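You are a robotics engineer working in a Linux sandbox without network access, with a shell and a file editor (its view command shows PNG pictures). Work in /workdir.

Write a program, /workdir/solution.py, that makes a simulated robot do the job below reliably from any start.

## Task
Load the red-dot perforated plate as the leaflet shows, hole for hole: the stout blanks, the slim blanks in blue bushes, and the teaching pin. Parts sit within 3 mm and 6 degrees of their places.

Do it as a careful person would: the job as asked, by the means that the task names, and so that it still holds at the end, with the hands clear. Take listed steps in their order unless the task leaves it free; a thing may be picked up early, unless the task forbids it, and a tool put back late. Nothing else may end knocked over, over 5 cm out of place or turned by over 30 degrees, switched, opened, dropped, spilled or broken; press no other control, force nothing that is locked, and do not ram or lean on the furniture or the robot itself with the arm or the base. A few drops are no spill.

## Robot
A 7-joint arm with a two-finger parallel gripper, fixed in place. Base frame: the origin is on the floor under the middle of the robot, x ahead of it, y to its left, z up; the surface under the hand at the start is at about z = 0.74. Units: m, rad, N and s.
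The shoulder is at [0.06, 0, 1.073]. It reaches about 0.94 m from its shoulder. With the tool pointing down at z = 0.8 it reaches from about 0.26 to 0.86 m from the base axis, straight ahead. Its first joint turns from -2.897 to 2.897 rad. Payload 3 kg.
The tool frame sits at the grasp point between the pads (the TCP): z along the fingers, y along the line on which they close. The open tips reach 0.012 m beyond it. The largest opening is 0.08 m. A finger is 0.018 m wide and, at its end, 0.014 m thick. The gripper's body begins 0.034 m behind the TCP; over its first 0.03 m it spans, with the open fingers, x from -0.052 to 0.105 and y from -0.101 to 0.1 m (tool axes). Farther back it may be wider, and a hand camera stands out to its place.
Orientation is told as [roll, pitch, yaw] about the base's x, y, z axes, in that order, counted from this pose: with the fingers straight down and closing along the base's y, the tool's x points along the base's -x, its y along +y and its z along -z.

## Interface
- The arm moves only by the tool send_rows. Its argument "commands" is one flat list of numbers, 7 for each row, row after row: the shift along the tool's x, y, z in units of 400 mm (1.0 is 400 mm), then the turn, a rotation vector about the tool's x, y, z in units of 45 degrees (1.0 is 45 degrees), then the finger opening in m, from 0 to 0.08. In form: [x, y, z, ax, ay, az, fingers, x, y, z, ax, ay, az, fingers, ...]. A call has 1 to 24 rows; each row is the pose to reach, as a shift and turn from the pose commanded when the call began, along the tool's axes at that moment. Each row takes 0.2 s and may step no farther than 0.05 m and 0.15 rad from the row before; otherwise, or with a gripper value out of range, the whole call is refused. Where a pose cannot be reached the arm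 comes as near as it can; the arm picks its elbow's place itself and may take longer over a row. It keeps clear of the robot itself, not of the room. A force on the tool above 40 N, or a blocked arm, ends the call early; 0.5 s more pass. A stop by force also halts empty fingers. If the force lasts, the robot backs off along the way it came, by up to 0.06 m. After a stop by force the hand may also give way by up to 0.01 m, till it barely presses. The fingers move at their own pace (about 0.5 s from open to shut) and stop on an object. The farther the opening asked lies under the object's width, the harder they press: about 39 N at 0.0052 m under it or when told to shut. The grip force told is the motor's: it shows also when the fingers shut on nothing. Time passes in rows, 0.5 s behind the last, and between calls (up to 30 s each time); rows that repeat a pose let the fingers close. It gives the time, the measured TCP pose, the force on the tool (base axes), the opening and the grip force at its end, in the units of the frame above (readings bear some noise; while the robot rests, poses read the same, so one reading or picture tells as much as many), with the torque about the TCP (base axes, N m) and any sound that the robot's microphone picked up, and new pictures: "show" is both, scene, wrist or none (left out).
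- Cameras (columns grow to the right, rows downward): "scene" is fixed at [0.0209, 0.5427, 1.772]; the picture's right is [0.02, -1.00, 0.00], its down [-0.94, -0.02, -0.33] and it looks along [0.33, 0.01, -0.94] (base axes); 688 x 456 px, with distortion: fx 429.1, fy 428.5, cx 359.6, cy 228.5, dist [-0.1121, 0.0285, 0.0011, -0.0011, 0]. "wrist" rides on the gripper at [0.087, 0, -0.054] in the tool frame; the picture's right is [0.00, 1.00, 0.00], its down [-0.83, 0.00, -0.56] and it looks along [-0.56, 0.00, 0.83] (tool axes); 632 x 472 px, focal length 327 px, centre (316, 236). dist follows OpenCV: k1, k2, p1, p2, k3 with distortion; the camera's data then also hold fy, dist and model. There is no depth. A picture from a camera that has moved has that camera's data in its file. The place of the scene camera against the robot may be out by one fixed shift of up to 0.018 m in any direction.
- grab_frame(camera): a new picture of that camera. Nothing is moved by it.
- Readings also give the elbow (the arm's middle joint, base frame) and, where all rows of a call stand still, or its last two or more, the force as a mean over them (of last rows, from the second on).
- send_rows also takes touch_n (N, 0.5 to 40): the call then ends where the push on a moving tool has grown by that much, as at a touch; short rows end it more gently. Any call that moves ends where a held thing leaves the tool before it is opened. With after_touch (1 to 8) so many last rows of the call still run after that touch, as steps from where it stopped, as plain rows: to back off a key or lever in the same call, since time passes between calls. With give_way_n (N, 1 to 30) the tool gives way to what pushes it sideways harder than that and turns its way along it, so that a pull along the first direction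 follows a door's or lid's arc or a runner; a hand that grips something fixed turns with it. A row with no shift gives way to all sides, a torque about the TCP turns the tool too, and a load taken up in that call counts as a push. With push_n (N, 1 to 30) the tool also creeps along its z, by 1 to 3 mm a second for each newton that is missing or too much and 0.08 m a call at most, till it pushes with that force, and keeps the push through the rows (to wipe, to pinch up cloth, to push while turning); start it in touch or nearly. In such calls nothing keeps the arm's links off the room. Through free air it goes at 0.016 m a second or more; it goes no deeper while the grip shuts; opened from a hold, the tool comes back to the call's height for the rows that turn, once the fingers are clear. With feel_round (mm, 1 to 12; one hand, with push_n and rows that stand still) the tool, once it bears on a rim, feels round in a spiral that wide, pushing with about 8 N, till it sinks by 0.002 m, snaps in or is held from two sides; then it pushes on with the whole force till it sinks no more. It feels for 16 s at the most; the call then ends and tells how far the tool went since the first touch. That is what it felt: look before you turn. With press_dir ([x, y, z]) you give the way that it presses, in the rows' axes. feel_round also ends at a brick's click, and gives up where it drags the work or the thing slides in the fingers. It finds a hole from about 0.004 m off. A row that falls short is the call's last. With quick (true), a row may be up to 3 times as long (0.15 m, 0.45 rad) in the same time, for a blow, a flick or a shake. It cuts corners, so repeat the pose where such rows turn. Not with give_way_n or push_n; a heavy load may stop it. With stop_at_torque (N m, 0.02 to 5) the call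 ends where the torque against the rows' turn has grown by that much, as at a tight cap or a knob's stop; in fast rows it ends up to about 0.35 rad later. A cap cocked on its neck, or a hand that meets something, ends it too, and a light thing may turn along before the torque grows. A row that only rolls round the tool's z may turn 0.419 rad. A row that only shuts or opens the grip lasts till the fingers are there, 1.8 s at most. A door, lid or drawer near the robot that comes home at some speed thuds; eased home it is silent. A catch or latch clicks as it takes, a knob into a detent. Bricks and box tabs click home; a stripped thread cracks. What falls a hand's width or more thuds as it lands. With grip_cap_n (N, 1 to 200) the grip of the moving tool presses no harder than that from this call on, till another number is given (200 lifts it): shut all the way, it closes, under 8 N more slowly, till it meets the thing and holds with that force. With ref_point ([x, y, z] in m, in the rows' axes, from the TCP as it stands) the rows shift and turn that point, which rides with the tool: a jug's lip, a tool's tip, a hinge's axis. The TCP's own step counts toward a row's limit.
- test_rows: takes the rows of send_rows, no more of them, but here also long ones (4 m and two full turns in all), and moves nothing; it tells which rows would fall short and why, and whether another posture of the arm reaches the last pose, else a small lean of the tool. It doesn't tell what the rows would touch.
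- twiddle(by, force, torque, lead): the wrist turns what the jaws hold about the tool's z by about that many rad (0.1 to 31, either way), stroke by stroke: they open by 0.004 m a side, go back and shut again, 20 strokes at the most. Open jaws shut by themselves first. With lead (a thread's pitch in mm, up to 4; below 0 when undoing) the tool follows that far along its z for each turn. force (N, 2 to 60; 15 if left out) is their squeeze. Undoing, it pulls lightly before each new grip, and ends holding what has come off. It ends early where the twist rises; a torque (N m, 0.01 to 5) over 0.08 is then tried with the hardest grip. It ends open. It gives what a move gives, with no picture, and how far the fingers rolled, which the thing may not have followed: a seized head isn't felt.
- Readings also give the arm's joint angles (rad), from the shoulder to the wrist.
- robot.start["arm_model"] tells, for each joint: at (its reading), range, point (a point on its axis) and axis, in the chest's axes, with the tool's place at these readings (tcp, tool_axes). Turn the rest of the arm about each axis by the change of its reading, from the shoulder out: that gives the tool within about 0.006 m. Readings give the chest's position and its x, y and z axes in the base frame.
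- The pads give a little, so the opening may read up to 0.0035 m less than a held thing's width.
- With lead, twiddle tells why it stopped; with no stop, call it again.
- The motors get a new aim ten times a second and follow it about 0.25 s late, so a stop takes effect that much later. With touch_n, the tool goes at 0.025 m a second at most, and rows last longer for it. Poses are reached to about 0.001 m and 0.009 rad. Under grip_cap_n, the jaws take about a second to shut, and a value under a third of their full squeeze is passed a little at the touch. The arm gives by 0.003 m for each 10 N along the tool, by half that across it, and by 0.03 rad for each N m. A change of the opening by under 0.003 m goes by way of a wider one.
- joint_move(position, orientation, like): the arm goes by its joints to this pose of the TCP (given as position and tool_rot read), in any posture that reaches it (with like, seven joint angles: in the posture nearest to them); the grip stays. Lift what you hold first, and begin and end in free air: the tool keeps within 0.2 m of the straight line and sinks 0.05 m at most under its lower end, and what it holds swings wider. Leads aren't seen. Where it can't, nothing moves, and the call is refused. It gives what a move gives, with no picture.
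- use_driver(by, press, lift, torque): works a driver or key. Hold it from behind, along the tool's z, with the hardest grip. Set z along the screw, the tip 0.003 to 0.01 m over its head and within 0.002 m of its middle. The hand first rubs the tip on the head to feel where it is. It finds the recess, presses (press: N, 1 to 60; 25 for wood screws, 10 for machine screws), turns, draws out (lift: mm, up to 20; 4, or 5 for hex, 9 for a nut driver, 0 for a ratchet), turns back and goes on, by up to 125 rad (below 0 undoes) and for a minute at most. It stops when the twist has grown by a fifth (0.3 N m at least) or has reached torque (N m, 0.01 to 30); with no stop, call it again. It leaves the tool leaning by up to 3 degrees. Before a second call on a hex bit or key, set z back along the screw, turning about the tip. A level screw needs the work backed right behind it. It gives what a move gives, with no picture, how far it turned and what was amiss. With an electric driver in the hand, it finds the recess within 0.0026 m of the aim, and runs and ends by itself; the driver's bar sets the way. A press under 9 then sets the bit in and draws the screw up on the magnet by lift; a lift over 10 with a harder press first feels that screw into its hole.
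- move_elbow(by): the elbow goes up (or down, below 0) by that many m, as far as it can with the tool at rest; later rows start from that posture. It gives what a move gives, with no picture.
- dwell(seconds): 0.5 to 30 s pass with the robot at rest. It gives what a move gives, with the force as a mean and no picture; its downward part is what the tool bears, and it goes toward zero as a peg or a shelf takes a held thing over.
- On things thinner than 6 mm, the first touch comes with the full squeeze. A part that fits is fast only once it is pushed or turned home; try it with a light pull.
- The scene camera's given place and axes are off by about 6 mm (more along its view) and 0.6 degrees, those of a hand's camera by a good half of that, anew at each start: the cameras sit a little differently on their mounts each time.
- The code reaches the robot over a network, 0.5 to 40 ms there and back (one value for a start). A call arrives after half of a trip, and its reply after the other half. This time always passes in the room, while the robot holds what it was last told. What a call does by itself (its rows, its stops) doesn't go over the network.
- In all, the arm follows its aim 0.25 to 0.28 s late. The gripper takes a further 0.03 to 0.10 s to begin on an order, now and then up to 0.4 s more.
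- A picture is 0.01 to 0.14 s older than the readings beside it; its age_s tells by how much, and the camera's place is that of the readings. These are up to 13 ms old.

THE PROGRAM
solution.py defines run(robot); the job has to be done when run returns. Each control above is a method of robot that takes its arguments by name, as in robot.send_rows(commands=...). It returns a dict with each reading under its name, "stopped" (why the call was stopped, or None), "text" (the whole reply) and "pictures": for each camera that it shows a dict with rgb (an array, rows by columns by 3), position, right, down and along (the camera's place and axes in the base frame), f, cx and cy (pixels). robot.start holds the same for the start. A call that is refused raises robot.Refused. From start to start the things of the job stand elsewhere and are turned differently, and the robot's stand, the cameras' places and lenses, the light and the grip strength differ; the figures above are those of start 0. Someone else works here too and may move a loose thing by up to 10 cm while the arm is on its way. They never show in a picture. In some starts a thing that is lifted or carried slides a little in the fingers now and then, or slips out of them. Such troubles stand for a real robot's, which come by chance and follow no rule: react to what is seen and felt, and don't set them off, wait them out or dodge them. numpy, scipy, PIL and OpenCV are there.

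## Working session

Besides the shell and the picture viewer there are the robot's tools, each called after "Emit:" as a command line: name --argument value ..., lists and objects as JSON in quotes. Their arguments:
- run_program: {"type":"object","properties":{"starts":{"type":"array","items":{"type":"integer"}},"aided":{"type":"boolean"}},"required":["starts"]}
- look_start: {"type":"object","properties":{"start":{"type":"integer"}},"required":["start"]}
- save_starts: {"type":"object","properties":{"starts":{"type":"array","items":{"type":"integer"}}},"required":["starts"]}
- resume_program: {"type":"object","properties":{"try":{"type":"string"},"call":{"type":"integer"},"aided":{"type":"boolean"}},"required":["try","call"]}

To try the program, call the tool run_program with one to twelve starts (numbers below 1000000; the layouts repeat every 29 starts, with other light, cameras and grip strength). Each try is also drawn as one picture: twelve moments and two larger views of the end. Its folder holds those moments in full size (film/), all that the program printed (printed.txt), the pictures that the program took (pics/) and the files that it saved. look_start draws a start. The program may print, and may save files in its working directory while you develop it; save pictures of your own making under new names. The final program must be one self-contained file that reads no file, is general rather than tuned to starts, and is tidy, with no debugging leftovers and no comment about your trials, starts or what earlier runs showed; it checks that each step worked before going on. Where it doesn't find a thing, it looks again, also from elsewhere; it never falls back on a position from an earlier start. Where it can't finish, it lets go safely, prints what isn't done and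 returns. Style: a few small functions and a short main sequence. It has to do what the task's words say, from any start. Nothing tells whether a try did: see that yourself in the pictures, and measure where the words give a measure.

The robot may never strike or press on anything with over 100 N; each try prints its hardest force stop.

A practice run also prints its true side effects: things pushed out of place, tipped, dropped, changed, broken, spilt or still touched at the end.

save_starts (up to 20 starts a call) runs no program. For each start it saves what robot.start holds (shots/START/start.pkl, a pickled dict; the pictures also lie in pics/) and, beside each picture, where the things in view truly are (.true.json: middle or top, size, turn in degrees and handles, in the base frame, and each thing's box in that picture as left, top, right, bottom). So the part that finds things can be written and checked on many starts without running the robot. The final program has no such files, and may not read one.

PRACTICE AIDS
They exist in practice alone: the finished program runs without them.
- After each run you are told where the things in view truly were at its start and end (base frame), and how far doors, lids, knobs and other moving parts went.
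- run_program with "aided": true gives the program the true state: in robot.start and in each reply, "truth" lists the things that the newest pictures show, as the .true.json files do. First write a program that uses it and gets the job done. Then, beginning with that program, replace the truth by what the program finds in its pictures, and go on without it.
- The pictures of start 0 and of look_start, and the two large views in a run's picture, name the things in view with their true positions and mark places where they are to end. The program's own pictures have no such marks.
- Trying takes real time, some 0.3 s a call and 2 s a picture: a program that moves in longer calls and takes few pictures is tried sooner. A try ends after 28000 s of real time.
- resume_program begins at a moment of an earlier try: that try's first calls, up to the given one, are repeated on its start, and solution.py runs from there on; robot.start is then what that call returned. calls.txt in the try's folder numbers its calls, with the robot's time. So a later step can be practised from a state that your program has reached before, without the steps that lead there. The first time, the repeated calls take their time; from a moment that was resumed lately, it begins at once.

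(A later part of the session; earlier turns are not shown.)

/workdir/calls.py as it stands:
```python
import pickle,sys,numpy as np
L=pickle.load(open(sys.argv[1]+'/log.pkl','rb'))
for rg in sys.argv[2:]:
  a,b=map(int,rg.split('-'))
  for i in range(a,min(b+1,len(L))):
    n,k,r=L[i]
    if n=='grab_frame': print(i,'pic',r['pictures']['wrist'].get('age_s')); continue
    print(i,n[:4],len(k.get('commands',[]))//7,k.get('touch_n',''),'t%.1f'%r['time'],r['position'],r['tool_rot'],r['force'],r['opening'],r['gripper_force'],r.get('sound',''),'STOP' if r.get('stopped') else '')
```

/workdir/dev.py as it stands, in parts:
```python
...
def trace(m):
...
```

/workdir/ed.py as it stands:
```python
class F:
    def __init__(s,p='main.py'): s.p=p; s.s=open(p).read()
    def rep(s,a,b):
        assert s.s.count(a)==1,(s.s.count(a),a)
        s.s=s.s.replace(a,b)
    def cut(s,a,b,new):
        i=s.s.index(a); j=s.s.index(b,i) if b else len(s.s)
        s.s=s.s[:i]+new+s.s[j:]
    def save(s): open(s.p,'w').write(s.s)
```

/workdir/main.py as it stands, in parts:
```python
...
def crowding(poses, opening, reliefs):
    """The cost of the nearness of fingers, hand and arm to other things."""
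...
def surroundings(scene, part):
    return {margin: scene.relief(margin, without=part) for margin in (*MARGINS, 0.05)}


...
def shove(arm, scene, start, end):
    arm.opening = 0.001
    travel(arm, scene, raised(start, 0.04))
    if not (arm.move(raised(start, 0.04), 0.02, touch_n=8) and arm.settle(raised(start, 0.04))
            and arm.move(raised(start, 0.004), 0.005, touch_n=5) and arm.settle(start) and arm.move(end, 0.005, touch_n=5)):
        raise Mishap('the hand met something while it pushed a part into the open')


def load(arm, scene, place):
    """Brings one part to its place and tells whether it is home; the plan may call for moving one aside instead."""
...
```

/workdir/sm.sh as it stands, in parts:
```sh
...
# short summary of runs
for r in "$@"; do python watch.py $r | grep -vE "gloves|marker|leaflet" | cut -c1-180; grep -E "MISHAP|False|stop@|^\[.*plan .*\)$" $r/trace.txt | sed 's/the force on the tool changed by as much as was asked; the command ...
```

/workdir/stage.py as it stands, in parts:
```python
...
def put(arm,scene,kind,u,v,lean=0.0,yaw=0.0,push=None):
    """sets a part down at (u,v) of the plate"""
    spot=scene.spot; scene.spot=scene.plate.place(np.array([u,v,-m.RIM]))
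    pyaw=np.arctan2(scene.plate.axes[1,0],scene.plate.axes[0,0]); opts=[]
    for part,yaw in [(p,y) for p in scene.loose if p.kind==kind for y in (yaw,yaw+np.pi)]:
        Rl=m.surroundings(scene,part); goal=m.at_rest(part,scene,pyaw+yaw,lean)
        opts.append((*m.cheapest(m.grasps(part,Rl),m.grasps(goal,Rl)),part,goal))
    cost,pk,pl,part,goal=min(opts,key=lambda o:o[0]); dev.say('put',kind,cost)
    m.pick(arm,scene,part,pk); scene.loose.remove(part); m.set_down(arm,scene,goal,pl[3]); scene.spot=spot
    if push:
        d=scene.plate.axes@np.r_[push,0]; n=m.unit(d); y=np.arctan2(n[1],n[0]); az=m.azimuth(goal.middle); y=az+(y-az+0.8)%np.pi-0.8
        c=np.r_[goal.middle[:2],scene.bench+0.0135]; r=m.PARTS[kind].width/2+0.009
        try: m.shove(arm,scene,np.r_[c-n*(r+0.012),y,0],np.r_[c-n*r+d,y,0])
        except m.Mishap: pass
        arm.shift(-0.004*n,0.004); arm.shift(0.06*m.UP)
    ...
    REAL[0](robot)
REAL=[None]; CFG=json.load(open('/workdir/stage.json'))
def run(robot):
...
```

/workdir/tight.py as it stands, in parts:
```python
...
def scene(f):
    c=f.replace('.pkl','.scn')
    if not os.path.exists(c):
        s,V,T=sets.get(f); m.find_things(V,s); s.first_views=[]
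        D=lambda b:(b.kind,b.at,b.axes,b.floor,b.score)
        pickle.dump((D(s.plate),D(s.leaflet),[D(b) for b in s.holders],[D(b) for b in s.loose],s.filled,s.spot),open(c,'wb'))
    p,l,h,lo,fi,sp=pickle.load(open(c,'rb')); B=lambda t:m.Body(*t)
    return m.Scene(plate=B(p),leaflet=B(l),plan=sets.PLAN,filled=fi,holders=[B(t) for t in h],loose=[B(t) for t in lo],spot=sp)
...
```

Emit:
run_program --starts '[4,7]' --aided true

```text
start 4: the program crashed; ended at 51 s after 34 calls; force stops 0; side effects: none; picture: runs/029_start4/film.png
truly, at the start (base frame, m): stout carbide blank middle [0.622, 0.242, 0.796], turned 120.0 degrees; stout carbide blank middle [0.644, 0.204, 0.796], turned 120.0 degrees; stout carbide blank middle [0.665, 0.165, 0.796], turned 120.0 degrees; teaching pin middle [0.791, 0.118, 0.781], turned 115.0 degrees; reducing bush middle [0.654, -0.261, 0.756], turned -149.0 degrees; slim carbide blank middle [0.571, -0.261, 0.786], turned 79.0 degrees; reducing bush middle [0.768, -0.211, 0.756], turned 145.0 degrees; slim carbide blank middle [0.562, -0.304, 0.786], turned 79.0 degrees; reducing bush middle [0.725, -0.252, 0.756], turned -92.0 degrees; slim carbide blank middle [0.554, -0.347, 0.786], turned 79.0 degrees; reducing bush middle [0.736, -0.305, 0.756], turned -37.0 degrees; slim carbide blank middle [0.545, -0.391, 0.786], turned 79.0 degrees; wide blank holder middle [0.532, -0.321, 0.755], turned -101.0 degrees
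truly, at the end (base frame, m): stout carbide blank middle [0.622, 0.242, 0.796], turned 120.0 degrees; stout carbide blank middle [0.644, 0.204, 0.796], turned 120.0 degrees; stout carbide blank middle [0.665, 0.165, 0.796], turned 120.0 degrees; teaching pin middle [0.791, 0.118, 0.781], turned 115.0 degrees; reducing bush middle [0.654, -0.261, 0.756], turned -149.0 degrees; reducing bush middle [0.768, -0.211, 0.756], turned 145.0 degrees; slim carbide blank middle [0.562, -0.304, 0.786], turned 79.0 degrees; reducing bush middle [0.725, -0.252, 0.756], turned -92.0 degrees; slim carbide blank middle [0.554, -0.347, 0.786], turned 79.0 degrees; reducing bush middle [0.736, -0.305, 0.756], turned -37.0 degrees; slim carbide blank middle [0.545, -0.391, 0.786], turned 79.0 degrees; leaflet middle [0.917, -0.14, 0.873], turned -96.0 degrees; red-dot perforated plate middle [0.655, -0.065, 0.767], turned -90.0 degrees; wide blank holder middle [0.532, -0.321, 0.755], turned -101.0 degrees
Traceback (most recent call last):
  File "solution.py", line 31, in run
    REAL[0]=m.run; m.run=job; dev.run(m,robot)
                              ~~~~~~~^^^^^^^^^
  File "/workdir/dev.py", line 68, in run
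    try: m.run(Rec(robot,log))
         ~~~~~^^^^^^^^^^^^^^^^
  File "solution.py", line 24, in job
    for a in CFG[min(CFG,key=lambda k:np.linalg.norm(np.array(k.split(),float)-scene.plate.at[:2]))]: put(arm,scene,*a)
                                                                                                      ~~~^^^^^^^^^^^^^^
  File "solution.py", line 14, in put
    m.pick(arm,scene,part,pk); scene.loose.remove(part); m.set_down(arm,scene,goal,pl[3]); scene.spot=spot
    ~~~~~~^^^^^^^^^^^^^^^^^^^
  File "/workdir/dev.py", line 38, in g
    r=f(*a,**k); s=show(r,pre,*a)
  File "/workdir/main.py", line 993, in pick
    arm.opening, views = opening_for(part, pose[3]), []
                                           ~~~~^^^
TypeError: 'NoneType' object is not subscriptable

start 7: the program crashed; ended at 127 s after 56 calls; force stops 0; side effects: none; picture: runs/029_start7/film.png
truly, at the start (base frame, m): stout carbide blank middle [0.732, 0.365, 0.796], turned 61.0 degrees; stout carbide blank middle [0.711, 0.326, 0.796], turned 61.0 degrees; stout carbide blank middle [0.69, 0.288, 0.796], turned 61.0 degrees; teaching pin middle [0.675, 0.351, 0.781], turned 160.0 degrees; reducing bush middle [0.834, -0.222, 0.756], turned 160.0 degrees; slim carbide blank middle [0.717, -0.142, 0.786], turned 68.0 degrees; reducing bush middle [0.51, 0.104, 0.756], turned 68.0 degrees; slim carbide blank middle [0.7, -0.183, 0.786], turned 68.0 degrees; reducing bush middle [0.538, -0.233, 0.756], turned 152.0 degrees; slim carbide blank middle [0.684, -0.224, 0.786], turned 68.0 degrees; reducing bush middle [0.776, -0.101, 0.756], turned -70.0 degrees; slim carbide blank middle [0.667, -0.264, 0.786], turned 68.0 degrees; red-dot perforated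 plate middle [0.655, 0.085, 0.767], turned -90.0 degrees; wide blank holder middle [0.667, -0.193, 0.755], turned -112.0 degrees
truly, at the end (base frame, m): stout carbide blank middle [0.732, 0.365, 0.796], turned 61.0 degrees; stout carbide blank middle [0.711, 0.326, 0.796], turned 61.0 degrees; stout carbide blank middle [0.69, 0.288, 0.796], turned 61.0 degrees; teaching pin middle [0.675, 0.351, 0.781], turned 160.0 degrees; reducing bush middle [0.834, -0.222, 0.756], turned 160.0 degrees; slim carbide blank middle [0.717, -0.142, 0.786], turned 68.0 degrees; slim carbide blank middle [0.7, -0.183, 0.786], turned 68.0 degrees; reducing bush middle [0.538, -0.233, 0.756], turned 152.0 degrees; slim carbide blank middle [0.684, -0.224, 0.786], turned 68.0 degrees; reducing bush middle [0.776, -0.101, 0.756], turned -70.0 degrees; slim carbide blank middle [0.604, 0.247, 0.744], turned -91.0 degrees; narrow blank holder middle [0.722, 0.346, 0.755], turned -119.0 degrees; red-dot perforated plate middle [0.655, 0.085, 0.767], turned -90.0 degrees; leaflet middle [0.92, 0.135, 0.873], turned -92.0 degrees; box of nitrile gloves middle [0.955, 0.525, 0.773], turned -86.0 degrees
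Traceback (most recent call last):
  File "solution.py", line 31, in run
    REAL[0]=m.run; m.run=job; dev.run(m,robot)
                              ~~~~~~~^^^^^^^^^
  File "/workdir/dev.py", line 68, in run
    try: m.run(Rec(robot,log))
         ~~~~~^^^^^^^^^^^^^^^^
  File "solution.py", line 24, in job
    for a in CFG[min(CFG,key=lambda k:np.linalg.norm(np.array(k.split(),float)-scene.plate.at[:2]))]: put(arm,scene,*a)
                                                                                                      ~~~^^^^^^^^^^^^^^
  File "solution.py", line 14, in put
    m.pick(arm,scene,part,pk); scene.loose.remove(part); m.set_down(arm,scene,goal,pl[3]); scene.spot=spot
    ~~~~~~^^^^^^^^^^^^^^^^^^^
  File "/workdir/dev.py", line 38, in g
    r=f(*a,**k); s=show(r,pre,*a)
  File "/workdir/main.py", line 993, in pick
    arm.opening, views = opening_for(part, pose[3]), []
                                           ~~~~^^^
TypeError: 'NoneType' object is not subscriptable
```

```bash
cd /workdir; for r in runs/029_start4 runs/029_start7; do python verify.py $r $r | head -1; grep -E "MISHAP|^put|plan .*\)$|find_things|^    \w+\(.* ax .* -?0\.[0-8][0-9] s|stop@" $r/trace.txt | sed 's/the force on the tool changed by as much as was asked; the commanded pos/touch/' | cut -c1-200; done
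```

```text
[34 32.0s] find_things seats 12 empty 12 spot [0.4652 0.1586 0.7396]
put stout inf
[34 30.5s] find_things seats 12 empty 12 spot [0.4589 0.3031 0.7402]
put slim 3.884216366996162
   stop@49 stopped in row 8: touch [-0.5, -0.1, 0.3]
   stop@50 stopped in row 2: touch [-0.6, 0.6, 0.2]
   stop@54 stopped in row 3: touch [-0.3, 0.9, 0.7]
[54] MISHAP the hand met something while it pushed a part into the open
put bush infTraceback (most recent call last):
  File "/workdir/verify.py", line 5, in <module>
    last=max(i for i,(n,k,r) in enumerate(L) if r.get('gripper_force',0)>5 and 0.004<r.get('opening',0)<0.03 and k.get('commands',[1]*7)[6]==0)
ValueError: max() iterable argument is empty
Traceback (most recent call last):
  File "/workdir/verify.py", line 18, in <module>
    print(path,'OK' if ok else sorted(out),'max off',max(o[2] for o in out),'max tilt',max(o[4] for o in out))
                                                     ~~~^^^^^^^^^^^^^^^^^^^
ValueError: max() iterable argument is empty
```

```bash
cd /workdir; python calls.py runs/029_start7 47-56 | cut -c1-220
```

```text
47 pic 0.034
48 send 7  t110.8 [0.5812, 0.2442, 0.7807] [0.007, 0.782, -3.133] [-0.9, 0.2, -1.1] 0.0074 32.7  
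49 send 8 3 t112.9 [0.5798, 0.2436, 0.7548] [0.007, 0.782, -3.135] [-0.5, -0.1, 0.3] 0.0074 32.8  STOP
50 send 9 3 t113.9 [0.5796, 0.2436, 0.7548] [0.007, 0.782, -3.135] [-0.6, 0.6, 0.2] 0.0074 32.9  STOP
51 send 5  t115.7 [0.5796, 0.2436, 0.7549] [0.007, 0.782, -3.135] [0.1, 0.1, 0.0] 0.0154 0.2  
52 send 7  t117.6 [0.5795, 0.2446, 0.8049] [0.007, 0.782, -3.135] [-0.9, -0.1, -1.1] 0.0154 0.1  
53 send 21  t122.4 [0.6042, 0.2667, 0.8461] [-0.002, 0.003, 1.571] [0.5, 0.3, 0.1] 0.0002 23.6  
54 send 5 8 t124.9 [0.606, 0.2673, 0.8096] [-0.016, -0.003, 1.569] [-0.3, 0.9, 0.7] 0.0002 24.0  STOP
55 send 3  t126.1 [0.6061, 0.2717, 0.8116] [0.005, -0.002, 1.568] [0.1, -0.3, 4.1] 0.0002 24.0  
56 send 4  t127.4 [0.6069, 0.2714, 0.8689] [0.016, 0.002, 1.569] [-0.1, 0.4, -0.2] 0.0002 23.7  
```

```bash
cd /workdir; python - <<'EOF'
from ed import F
f=F('stage.py')
f.rep("        try: m.shove(arm,scene,np.r_[c-n*(r+0.012),y,0],np.r_[c-n*r+d,y,0])\n","""        Rl=m.surroundings(scene,None); O=[np.array([np.r_[c-n*(r+0.012),yy,0],np.r_[c-n*r+d*0.7,yy,0],np.r_[c-n*r+d,yy,0]]) for yy in (y,y+np.pi,y-np.pi) if -1.7<yy-az<3.3]
        P=min(O,key=lambda P:m.crowding(P[:2],0,Rl).max()); dev.say('push',m.crowding(P,0,Rl))
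        try: m.shove(arm,scene,P[0],P[2])
""")
f.rep("; dev.say('put',kind,cost)\n","; dev.say('put',kind,cost)\n    if pk is None: scene.spot=spot; return\n")
f.save()
import json
json.dump({"0.655 -0.065":[["stout",0,-0.205,1.5708,0,[0,0.103]],["slim",-0.158,-0.06,1.5708,1.5708,[0.034,0]],["slim",0.228,-0.255,1.5708,-0.196,[0.0167,0.0844]]],
"0.655 0.085":[["bush",0.05,-0.21,1.42,0,[0,0.104]],["pin",0.2216,-0.127,1.5708,-0.385,[0.0357,0.088]]]},open('stage.json','w'))
EOF
python -m py_compile stage.py && cp stage.py solution.py
```

```text
(no output)
```

Emit:
run_program --starts '[4,7]' --aided true

```text
start 4: the program ran to its end; ended at 459 s after 266 calls; force stops 3, the hardest at 40 N; side effects: none; picture: runs/030_start4/film.png
truly, at the start (base frame, m): stout carbide blank middle [0.622, 0.242, 0.796], turned 120.0 degrees; stout carbide blank middle [0.644, 0.204, 0.796], turned 120.0 degrees; stout carbide blank middle [0.665, 0.165, 0.796], turned 120.0 degrees; teaching pin middle [0.791, 0.118, 0.781], turned 115.0 degrees; reducing bush middle [0.654, -0.261, 0.756], turned -149.0 degrees; slim carbide blank middle [0.571, -0.261, 0.786], turned 79.0 degrees; reducing bush middle [0.768, -0.211, 0.756], turned 145.0 degrees; slim carbide blank middle [0.562, -0.304, 0.786], turned 79.0 degrees; reducing bush middle [0.725, -0.252, 0.756], turned -92.0 degrees; slim carbide blank middle [0.554, -0.347, 0.786], turned 79.0 degrees; reducing bush middle [0.736, -0.305, 0.756], turned -37.0 degrees; slim carbide blank middle [0.545, -0.391, 0.786], turned 79.0 degrees; wide blank holder middle [0.532, -0.321, 0.755], turned -101.0 degrees
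truly, at the end (base frame, m): stout carbide blank middle [0.643, 0.204, 0.796], turned 120.0 degrees; stout carbide blank middle [0.665, 0.165, 0.796], turned 120.0 degrees; teaching pin middle [0.791, 0.118, 0.781], turned 115.0 degrees; reducing bush middle [0.654, -0.261, 0.756], turned -149.0 degrees; slim carbide blank middle [0.571, -0.261, 0.786], turned 79.0 degrees; reducing bush middle [0.768, -0.211, 0.756], turned 145.0 degrees; slim carbide blank middle [0.562, -0.304, 0.786], turned 79.0 degrees; reducing bush middle [0.725, -0.252, 0.756], turned -92.0 degrees; slim carbide blank middle [0.399, -0.293, 0.744], turned 171.0 degrees; reducing bush middle [0.736, -0.305, 0.756], turned -37.0 degrees; slim carbide blank middle [0.595, 0.064, 0.744], turned -90.0 degrees; wide blank holder middle [0.532, -0.321, 0.755], turned -101.0 degrees
Looking again: the way to a viewpoint is blocked.
Looking again: the way to a viewpoint is blocked.
Looking again: the way to a viewpoint is blocked.
Looking again: the way to a viewpoint is blocked.
Looking again: the way to a viewpoint is blocked.
Looking again: the way to a viewpoint is blocked.
Looking again: the way to a viewpoint is blocked.
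Not done: no stout is home in row 6, column 2 from the red dot.
Not done: no stout is home in row 6, column 4 from the red dot.
Not done: no stout is home in row 6, column 6 from the red dot.
Not done: no bush is home in row 3, column 1 from the red dot.
Not done: no bush is home in row 3, column 3 from the red dot.
Not done: no bush is home in row 3, column 5 from the red dot.
Not done: no bush is home in row 3, column 7 from the red dot.
Not done: no slim is home in row 3, column 1 from the red dot.
Not done: no slim is home in row 3, column 3 from the red dot.
Not done: no slim is home in row 3, column 5 from the red dot.
Not done: no slim is home in row 3, column 7 from the red dot.
Not done: no pin is home in row 1, column 6 from the red dot.

start 7: the program ran to its end; ended at 1075 s after 556 calls; force stops 0; side effects: none; picture: runs/030_start7/film.png
truly, at the start (base frame, m): stout carbide blank middle [0.732, 0.365, 0.796], turned 61.0 degrees; stout carbide blank middle [0.711, 0.326, 0.796], turned 61.0 degrees; stout carbide blank middle [0.69, 0.288, 0.796], turned 61.0 degrees; teaching pin middle [0.675, 0.351, 0.781], turned 160.0 degrees; reducing bush middle [0.834, -0.222, 0.756], turned 160.0 degrees; slim carbide blank middle [0.717, -0.142, 0.786], turned 68.0 degrees; reducing bush middle [0.51, 0.104, 0.756], turned 68.0 degrees; slim carbide blank middle [0.7, -0.183, 0.786], turned 68.0 degrees; reducing bush middle [0.538, -0.233, 0.756], turned 152.0 degrees; slim carbide blank middle [0.684, -0.224, 0.786], turned 68.0 degrees; reducing bush middle [0.776, -0.101, 0.756], turned -70.0 degrees; slim carbide blank middle [0.667, -0.264, 0.786], turned 68.0 degrees; red-dot perforated plate middle [0.655, 0.085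, 0.767], turned -90.0 degrees; wide blank holder middle [0.667, -0.193, 0.755], turned -112.0 degrees
truly, at the end (base frame, m): stout carbide blank middle [0.714, 0.131, 0.805], turned 38.0 degrees; stout carbide blank middle [0.714, 0.085, 0.805], turned 36.0 degrees; stout carbide blank middle [0.714, 0.04, 0.805], turned 40.0 degrees; teaching pin middle [0.597, 0.039, 0.796], turned 48.0 degrees; reducing bush middle [0.643, 0.016, 0.775], turned -160.0 degrees; slim carbide blank middle [0.643, 0.153, 0.795], turned 61.0 degrees; reducing bush middle [0.643, 0.154, 0.775], turned 129.0 degrees; slim carbide blank middle [0.643, 0.015, 0.795], turned 143.0 degrees; reducing bush middle [0.643, 0.061, 0.775], turned -157.0 degrees; slim carbide blank middle [0.643, 0.108, 0.795], turned 59.0 degrees; reducing bush middle [0.643, 0.108, 0.775], turned -98.0 degrees; slim carbide blank middle [0.643, 0.061, 0.795], turned 80.0 degrees; narrow blank holder middle [0.722, 0.346, 0.755], turned -119.0 degrees
Looking again: the slim is not in the fingers.
The plate is loaded.
```

```bash
cd /workdir; cat > sm2.sh <<'EOF'
#!/bin/bash
for r in "$@"; do python verify.py $r $r 2>/dev/null | head -1 | cut -c1-300; grep -E "MISHAP|^put|^push|plan .*\)$|find_things|^    \w+\(.* ax \S+ \S+ -?0\.[0-8][0-9] s" $r/trace.txt | cut -c1-200; done
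EOF
chmod +x sm2.sh; ./sm2.sh runs/030_start4 runs/030_start7
```

```text
[34 36.3s] find_things seats 12 empty 12 spot [0.4652 0.1586 0.7395]
put stout 3.416862365911718
push [0. 0. 0.]
[59] MISHAP the hand met something while it pushed a part into the open
put slim 3.562166955025173
push [0.4628 0.     0.5698]
[86] MISHAP the hand met something while it pushed a part into the open
put slim 4.908036590988825
push [0.     0.     1.7876]
[115] MISHAP the hand met something while it pushed a part into the open
[138] MISHAP the way to a viewpoint is blocked
[159] MISHAP the way to a viewpoint is blocked
[180] MISHAP the way to a viewpoint is blocked
[201] MISHAP the way to a viewpoint is blocked
[222] MISHAP the way to a viewpoint is blocked
[243] MISHAP the way to a viewpoint is blocked
[264] MISHAP the way to a viewpoint is blocked
runs/030_start7 OK max off 1.2 max tilt 0
[34 34.6s] find_things seats 12 empty 12 spot [0.459  0.3031 0.7402]
put bush 3.121735788300586
push [0. 0. 0.]
[61] MISHAP the hand met something while it pushed a part into the open
put pin 7.0437340096496115
push [0. 0. 0.]
[125 29.9s] find_things seats 12 empty 12 spot [0.4588 0.303  0.7398]
    bush(0.4578 0.0481 0.7462 ax 0.01 -0.99 0.16 s0.92)
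    pin(0.6005 -0.2096 0.7504 ax 0.38 0.93 -0.01 s0.84)
[318] MISHAP the slim is not in the fingers
[349 57.9s] find_things seats 12 empty 4 spot [0.4571 0.3032 0.7398]
    pin(0.6005 -0.2095 0.7499 ax 0.38 0.93 -0.01 s0.84)
    slim(0.5867 0.1766 0.7562 ax 1.00 0.00 0.02 s0.52)
[417 4.0s] plan pin(0.6005 -0.2095 0.7499 ax 0.38 0.93 -0.01 s0.84) [58.5] pick [ 0.5822 -0.2344  0.7549 -0.3878  0.    ] place [ 0.6276 -0.1234  0.7549 -0.3878  0.    ] SHOVE)
[456 24.3s] find_things seats 12 empty 1 spot [0.4571 0.3033 0.7404]
    pin(0.6388 -0.1139 0.7511 ax 0.44 0.90 -0.02 s0.83)
[456 2.0s] plan pin(0.6388 -0.1139 0.7511 ax 0.44 0.90 -0.02 s0.83) [5.8] pick [ 0.6637 -0.0636  0.7549  1.1118  0.0222] place [0.4646 0.3163 0.7555 1.0472 0.    ] pin(0.4366 0.2678 0.7505 ax 0.50 0.8
[503 30.6s] find_things seats 12 empty 1 spot [ 0.4808 -0.1508  0.7398]
    pin(0.4368 0.2677 0.7503 ax 0.51 0.86 -0.00 s0.93)
[556 14.3s] find_things seats 12 empty 0 spot [0.4571 0.3031 0.7403]
```

```bash
cd /workdir; python calls.py runs/030_start4 53-61 | cut -c1-200; python calls.py runs/030_start4 110-162 | grep -v pic | cut -c1-200; grep "stop@" runs/030_start4/trace.txt | tail -9 | cut -c1-200; python - <<'EOF'
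import pickle
L=pickle.load(open('runs/030_start4/log.pkl','rb'))
for i in (117,136,138,159): print(i,L[i][2].get('joint_angles'),L[i][2].get('elbow'),L[i][2]['text'][:400])
EOF
```

```text
53 send 7  t117.4 [0.4516, -0.0303, 0.8048] [0.0, 0.695, 1.569] [-0.5, 0.5, 0.8] 0.0216 0.3  
54 send 20  t122.2 [0.4216, -0.0648, 0.8051] [0.0, 0.0, 0.007] [-0.1, -0.3, -0.4] 0.0 17.3  
55 send 3 8 t123.6 [0.4218, -0.0661, 0.7937] [0.0, 0.0, -0.002] [0.2, 0.0, -0.2] 0.0 16.8  
56 send 3  t124.8 [0.422, -0.065, 0.7925] [0.0, 0.0, -0.002] [0.4, -0.3, 0.5] 0.0 17.2  
57 send 10 5 t127.3 [0.4221, -0.0657, 0.7575] [0.0, 0.0, -0.002] [0.4, -0.4, 0.5] 0.0 16.6  
58 send 3  t128.4 [0.422, -0.0656, 0.7523] [0.0, 0.0, -0.002] [-0.2, 0.6, 1.7] 0.0 17.5  
59 send 23 5 t132.7 [0.5058, -0.0653, 0.7523] [-0.002, 0.0, -0.002] [-0.5, 0.1, 1.6] 0.0 0.1  STOP
60 send 3  t133.8 [0.5023, -0.0657, 0.7522] [-0.002, 0.0, -0.004] [-0.2, 0.0, 0.4] 0.0 0.1  
61 send 5  t135.3 [0.501, -0.0656, 0.8113] [-0.002, 0.0, -0.004] [0.7, -1.4, -0.8] 0.0 0.1  
110 send 3  t240.8 [0.376, -0.2884, 0.7923] [-0.002, 0.002, -0.197] [0.1, -1.3, 0.1] 0.0 15.5  
111 send 10 5 t243.4 [0.3758, -0.2894, 0.756] [-0.002, 0.002, -0.197] [-0.4, -0.8, 0.7] 0.0 15.4  
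112 send 3  t244.5 [0.375, -0.2889, 0.7543] [-0.002, 0.002, -0.197] [-0.8, 0.7, 0.1] 0.0 15.2  
113 send 3  t245.6 [0.3751, -0.2889, 0.7531] [-0.002, 0.002, -0.197] [0.2, -0.8, -0.1] 0.0 16.1  
114 send 3  t246.6 [0.3755, -0.2886, 0.7523] [-0.002, 0.002, -0.195] [-0.3, 0.1, -0.2] 0.0 0.1  STOP
115 send 22 5 t247.5 [0.3777, -0.2884, 0.7523] [-0.002, 0.002, -0.197] [-0.4, 0.6, 2.1] 0.0 0.5  STOP
116 send 3  t248.7 [0.3744, -0.2881, 0.7523] [-0.002, 0.002, -0.197] [-0.6, 0.1, 0.3] 0.0 0.0  
117 send 5  t250.2 [0.3743, -0.2889, 0.8115] [-0.002, 0.002, -0.197] [0.8, -0.6, 0.2] 0.0 0.0  
118 send 7  t252.1 [0.3741, -0.2877, 0.8608] [-0.002, 0.002, -0.195] [0.1, 0.3, -0.4] 0.0 0.0  
119 send 9  t254.4 [0.3743, -0.2886, 1.0528] [-0.002, 0.002, -0.197] [-0.1, -0.2, -0.4] 0.0 0.1  
120 send 15  t257.9 [0.6056, -0.0869, 0.9386] [-0.002, 0.454, -1.51] [0.2, -0.6, -0.9] 0.0797 0.0  
122 send 10  t260.5 [0.6496, 0.0144, 0.9292] [0.0, -0.051, -0.808] [-0.1, -0.4, -0.3] 0.0797 0.1  
124 send 16  t264.3 [0.6451, -0.1381, 0.9314] [0.0, -0.001, 0.687] [0.5, -0.6, -0.2] 0.0797 0.1  
126 send 11  t267.1 [0.606, -0.0434, 0.9394] [-0.002, 0.452, 1.496] [-0.4, 0.5, 0.0] 0.0797 0.0  
128 send 12  t270.0 [0.673, -0.08, 0.9391] [-0.004, 0.199, 2.485] [-0.4, 0.4, 0.3] 0.0797 0.0  
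130 send 21  t274.8 [0.502, 0.2363, 1.0482] [-0.002, 0.302, 0.49] [0.6, -0.6, -0.5] 0.0797 0.1  
132 send 7  t276.8 [0.5579, 0.0455, 1.0493] [0.003, 0.304, 0.094] [0.4, -0.5, -0.2] 0.0797 0.1  
134 send 7  t278.8 [0.5369, -0.1501, 1.0526] [-0.007, 0.299, -0.311] [-0.1, -0.4, -0.8] 0.0797 0.1  
136 send 8  t280.9 [0.4367, -0.3269, 1.0483] [0.005, 0.297, -0.708] [0.2, -0.2, -0.7] 0.0797 0.1  
138 send 6  t282.3 [0.5209, -0.3985, 1.0504] [-0.005, 0.229, -0.709] [0.8, -0.5, -1.2] 0.0797 0.0  
139 send 7  t283.2 [0.5231, -0.3968, 1.061] [0.0, 0.223, -0.709] [-0.3, 0.7, 0.5] 0.0797 0.1  
140 send 3  t284.4 [0.5229, -0.3959, 1.0498] [0.0, 0.223, -0.709] [0.9, 0.4, -0.4] 0.0797 0.2  
141 send 11  t287.1 [0.6049, -0.0861, 0.9365] [0.0, 0.445, -1.51] [0.4, -0.3, 0.0] 0.0797 0.1  
143 send 10  t289.7 [0.6486, 0.0142, 0.932] [0.002, -0.044, -0.807] [0.4, -0.1, 0.1] 0.0797 0.1  
145 send 16  t293.5 [0.6464, -0.1386, 0.9314] [0.0, -0.002, 0.695] [-1.1, -0.1, 0.5] 0.0797 0.0  
147 send 11  t296.2 [0.6059, -0.0442, 0.9391] [0.0, 0.449, 1.487] [-1.0, -1.0, 0.1] 0.0797 0.0  
149 send 12  t299.2 [0.6735, -0.0789, 0.9385] [0.003, 0.199, 2.492] [-0.3, 0.2, -0.6] 0.0797 0.1  
151 send 21  t304.0 [0.5027, 0.2375, 1.0477] [-0.007, 0.299, 0.489] [0.7, -0.2, 0.3] 0.0797 0.0  
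153 send 8  t306.2 [0.5557, 0.0427, 1.0507] [0.007, 0.305, 0.091] [-0.6, -0.8, 1.0] 0.0797 0.0  
155 send 7  t308.2 [0.536, -0.1521, 1.0493] [0.0, 0.298, -0.309] [-0.7, 0.3, -0.5] 0.0797 0.0  
157 send 7  t310.1 [0.4377, -0.3256, 1.0514] [-0.002, 0.298, -0.71] [-0.4, -0.1, -0.3] 0.0797 0.1  
159 send 6  t311.5 [0.5263, -0.3975, 1.0488] [0.003, 0.223, -0.709] [-0.6, -0.1, -0.2] 0.0797 0.1  
160 send 7  t312.4 [0.5275, -0.3963, 1.0593] [-0.002, 0.22, -0.705] [0.6, 0.1, -0.5] 0.0797 0.1  
161 send 3  t313.6 [0.5272, -0.3976, 1.0511] [-0.002, 0.22, -0.705] [-0.5, 0.0, -0.2] 0.0797 0.1  
162 send 11  t316.3 [0.6075, -0.0847, 0.9379] [0.005, 0.452, -1.506] [-0.1, 0.1, -0.3] 0.0797 0.0  
   stop@51 stopped in row 4: the force on the tool changed by as much as was asked; the commanded pos [-0.9, -0.6, 0.3]
   stop@59 stopped in row 19: the force on the tool passed its limit at 40 N (the readings are from a [-0.5, 0.1, 1.6]
   stop@78 stopped in row 8: the force on the tool changed by as much as was asked; the commanded pos [0.1, -0.2, 0.7]
   stop@79 stopped in row 2: the force on the tool changed by as much as was asked; the commanded pos [-0.6, -0.6, 1.8]
   stop@86 stopped in row 11: the force on the tool changed by as much as was asked; the commanded po [-0.6, 1.1, 0.7]
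   stop@103 stopped in row 8: the force on the tool passed its limit at 40 N (the readings are from af [0.0, 0.2, -0.4]
   stop@104 stopped in row 2: the force on the tool changed by as much as was asked; the commanded pos [-0.2, -0.2, 0.9]
   stop@114 stopped in row 2: the force on the tool passed its limit at 40 N (the readings are from af [-0.3, 0.1, -0.2]
   stop@115 stopped in row 2: the force on the tool changed by as much as was asked; the commanded pos [-0.4, 0.6, 2.1]
117 None [0.11, -0.1591, 1.3529] time: 250.2
position: [0.3743, -0.2889, 0.8115]
tool_rot: [-0.002, 0.002, -0.197]
force: [0.8, -0.6, 0.2]
mean force: [-0.23, 0.22, 0.44]
moment: [0.0, 0.02, -0.02]
opening: 0.0
gripper_force: 0.0
joint angles: [-1.597, 0.328, 0.735, 2.592, -0.646, 0.372, -0.08]
elbow: [0.11, -0.1591, 1.3529]
joints allow a turn about the tool's z of: [3.491, -3.84]
chest position: [-0.0003, -0.0001, 1.0732]
chest
136 None [0.2138, 0.0163, 1.3609] time: 280.9
position: [0.4367, -0.3269, 1.0483]
tool_rot: [0.005, 0.297, -0.708]
force: [0.2, -0.2, -0.7]
mean force: [-0.23, -0.27, -0.03]
moment: [-0.01, -0.01, 0.0]
opening: 0.0797
gripper_force: 0.1
joint angles: [-2.485, -0.41, 1.635, 2.005, 0.361, 1.433, -0.304]
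elbow: [0.2138, 0.0163, 1.3609]
joints allow a turn about the tool's z of: [2.793, -3.491]
chest position: [-0.0003, -0.0001, 1.073
138 None [0.3446, -0.0012, 1.2362] time: 282.3
position: [0.5209, -0.3985, 1.0504]
tool_rot: [-0.005, 0.229, -0.709]
force: [0.8, -0.5, -1.2]
moment: [0.01, -0.01, 0.0]
opening: 0.0797
gripper_force: 0.0
joint angles: [-2.855, -1.028, 1.606, 1.553, 0.902, 1.744, -0.553]
elbow: [0.3446, -0.0012, 1.2362]
out of reach, approached as far as the arm can: row 3 (row 3: joint 1 at its end (1 is at the shoulder); short by 0.004 m and 0.0 r
159 None [0.3503, 0.0009, 1.2273] time: 311.5
position: [0.5263, -0.3975, 1.0488]
tool_rot: [0.003, 0.223, -0.709]
force: [-0.6, -0.1, -0.2]
moment: [0.02, -0.02, 0.01]
opening: 0.0797
gripper_force: 0.1
joint angles: [-2.861, -1.07, 1.576, 1.539, 0.955, 1.773, -0.562]
elbow: [0.3503, 0.0009, 1.2273]
out of reach, approached as far as the arm can: row 4 (row 4: joint 1 at its end (1 is at the shoulder); short by 0.039 m and 0.017 
```

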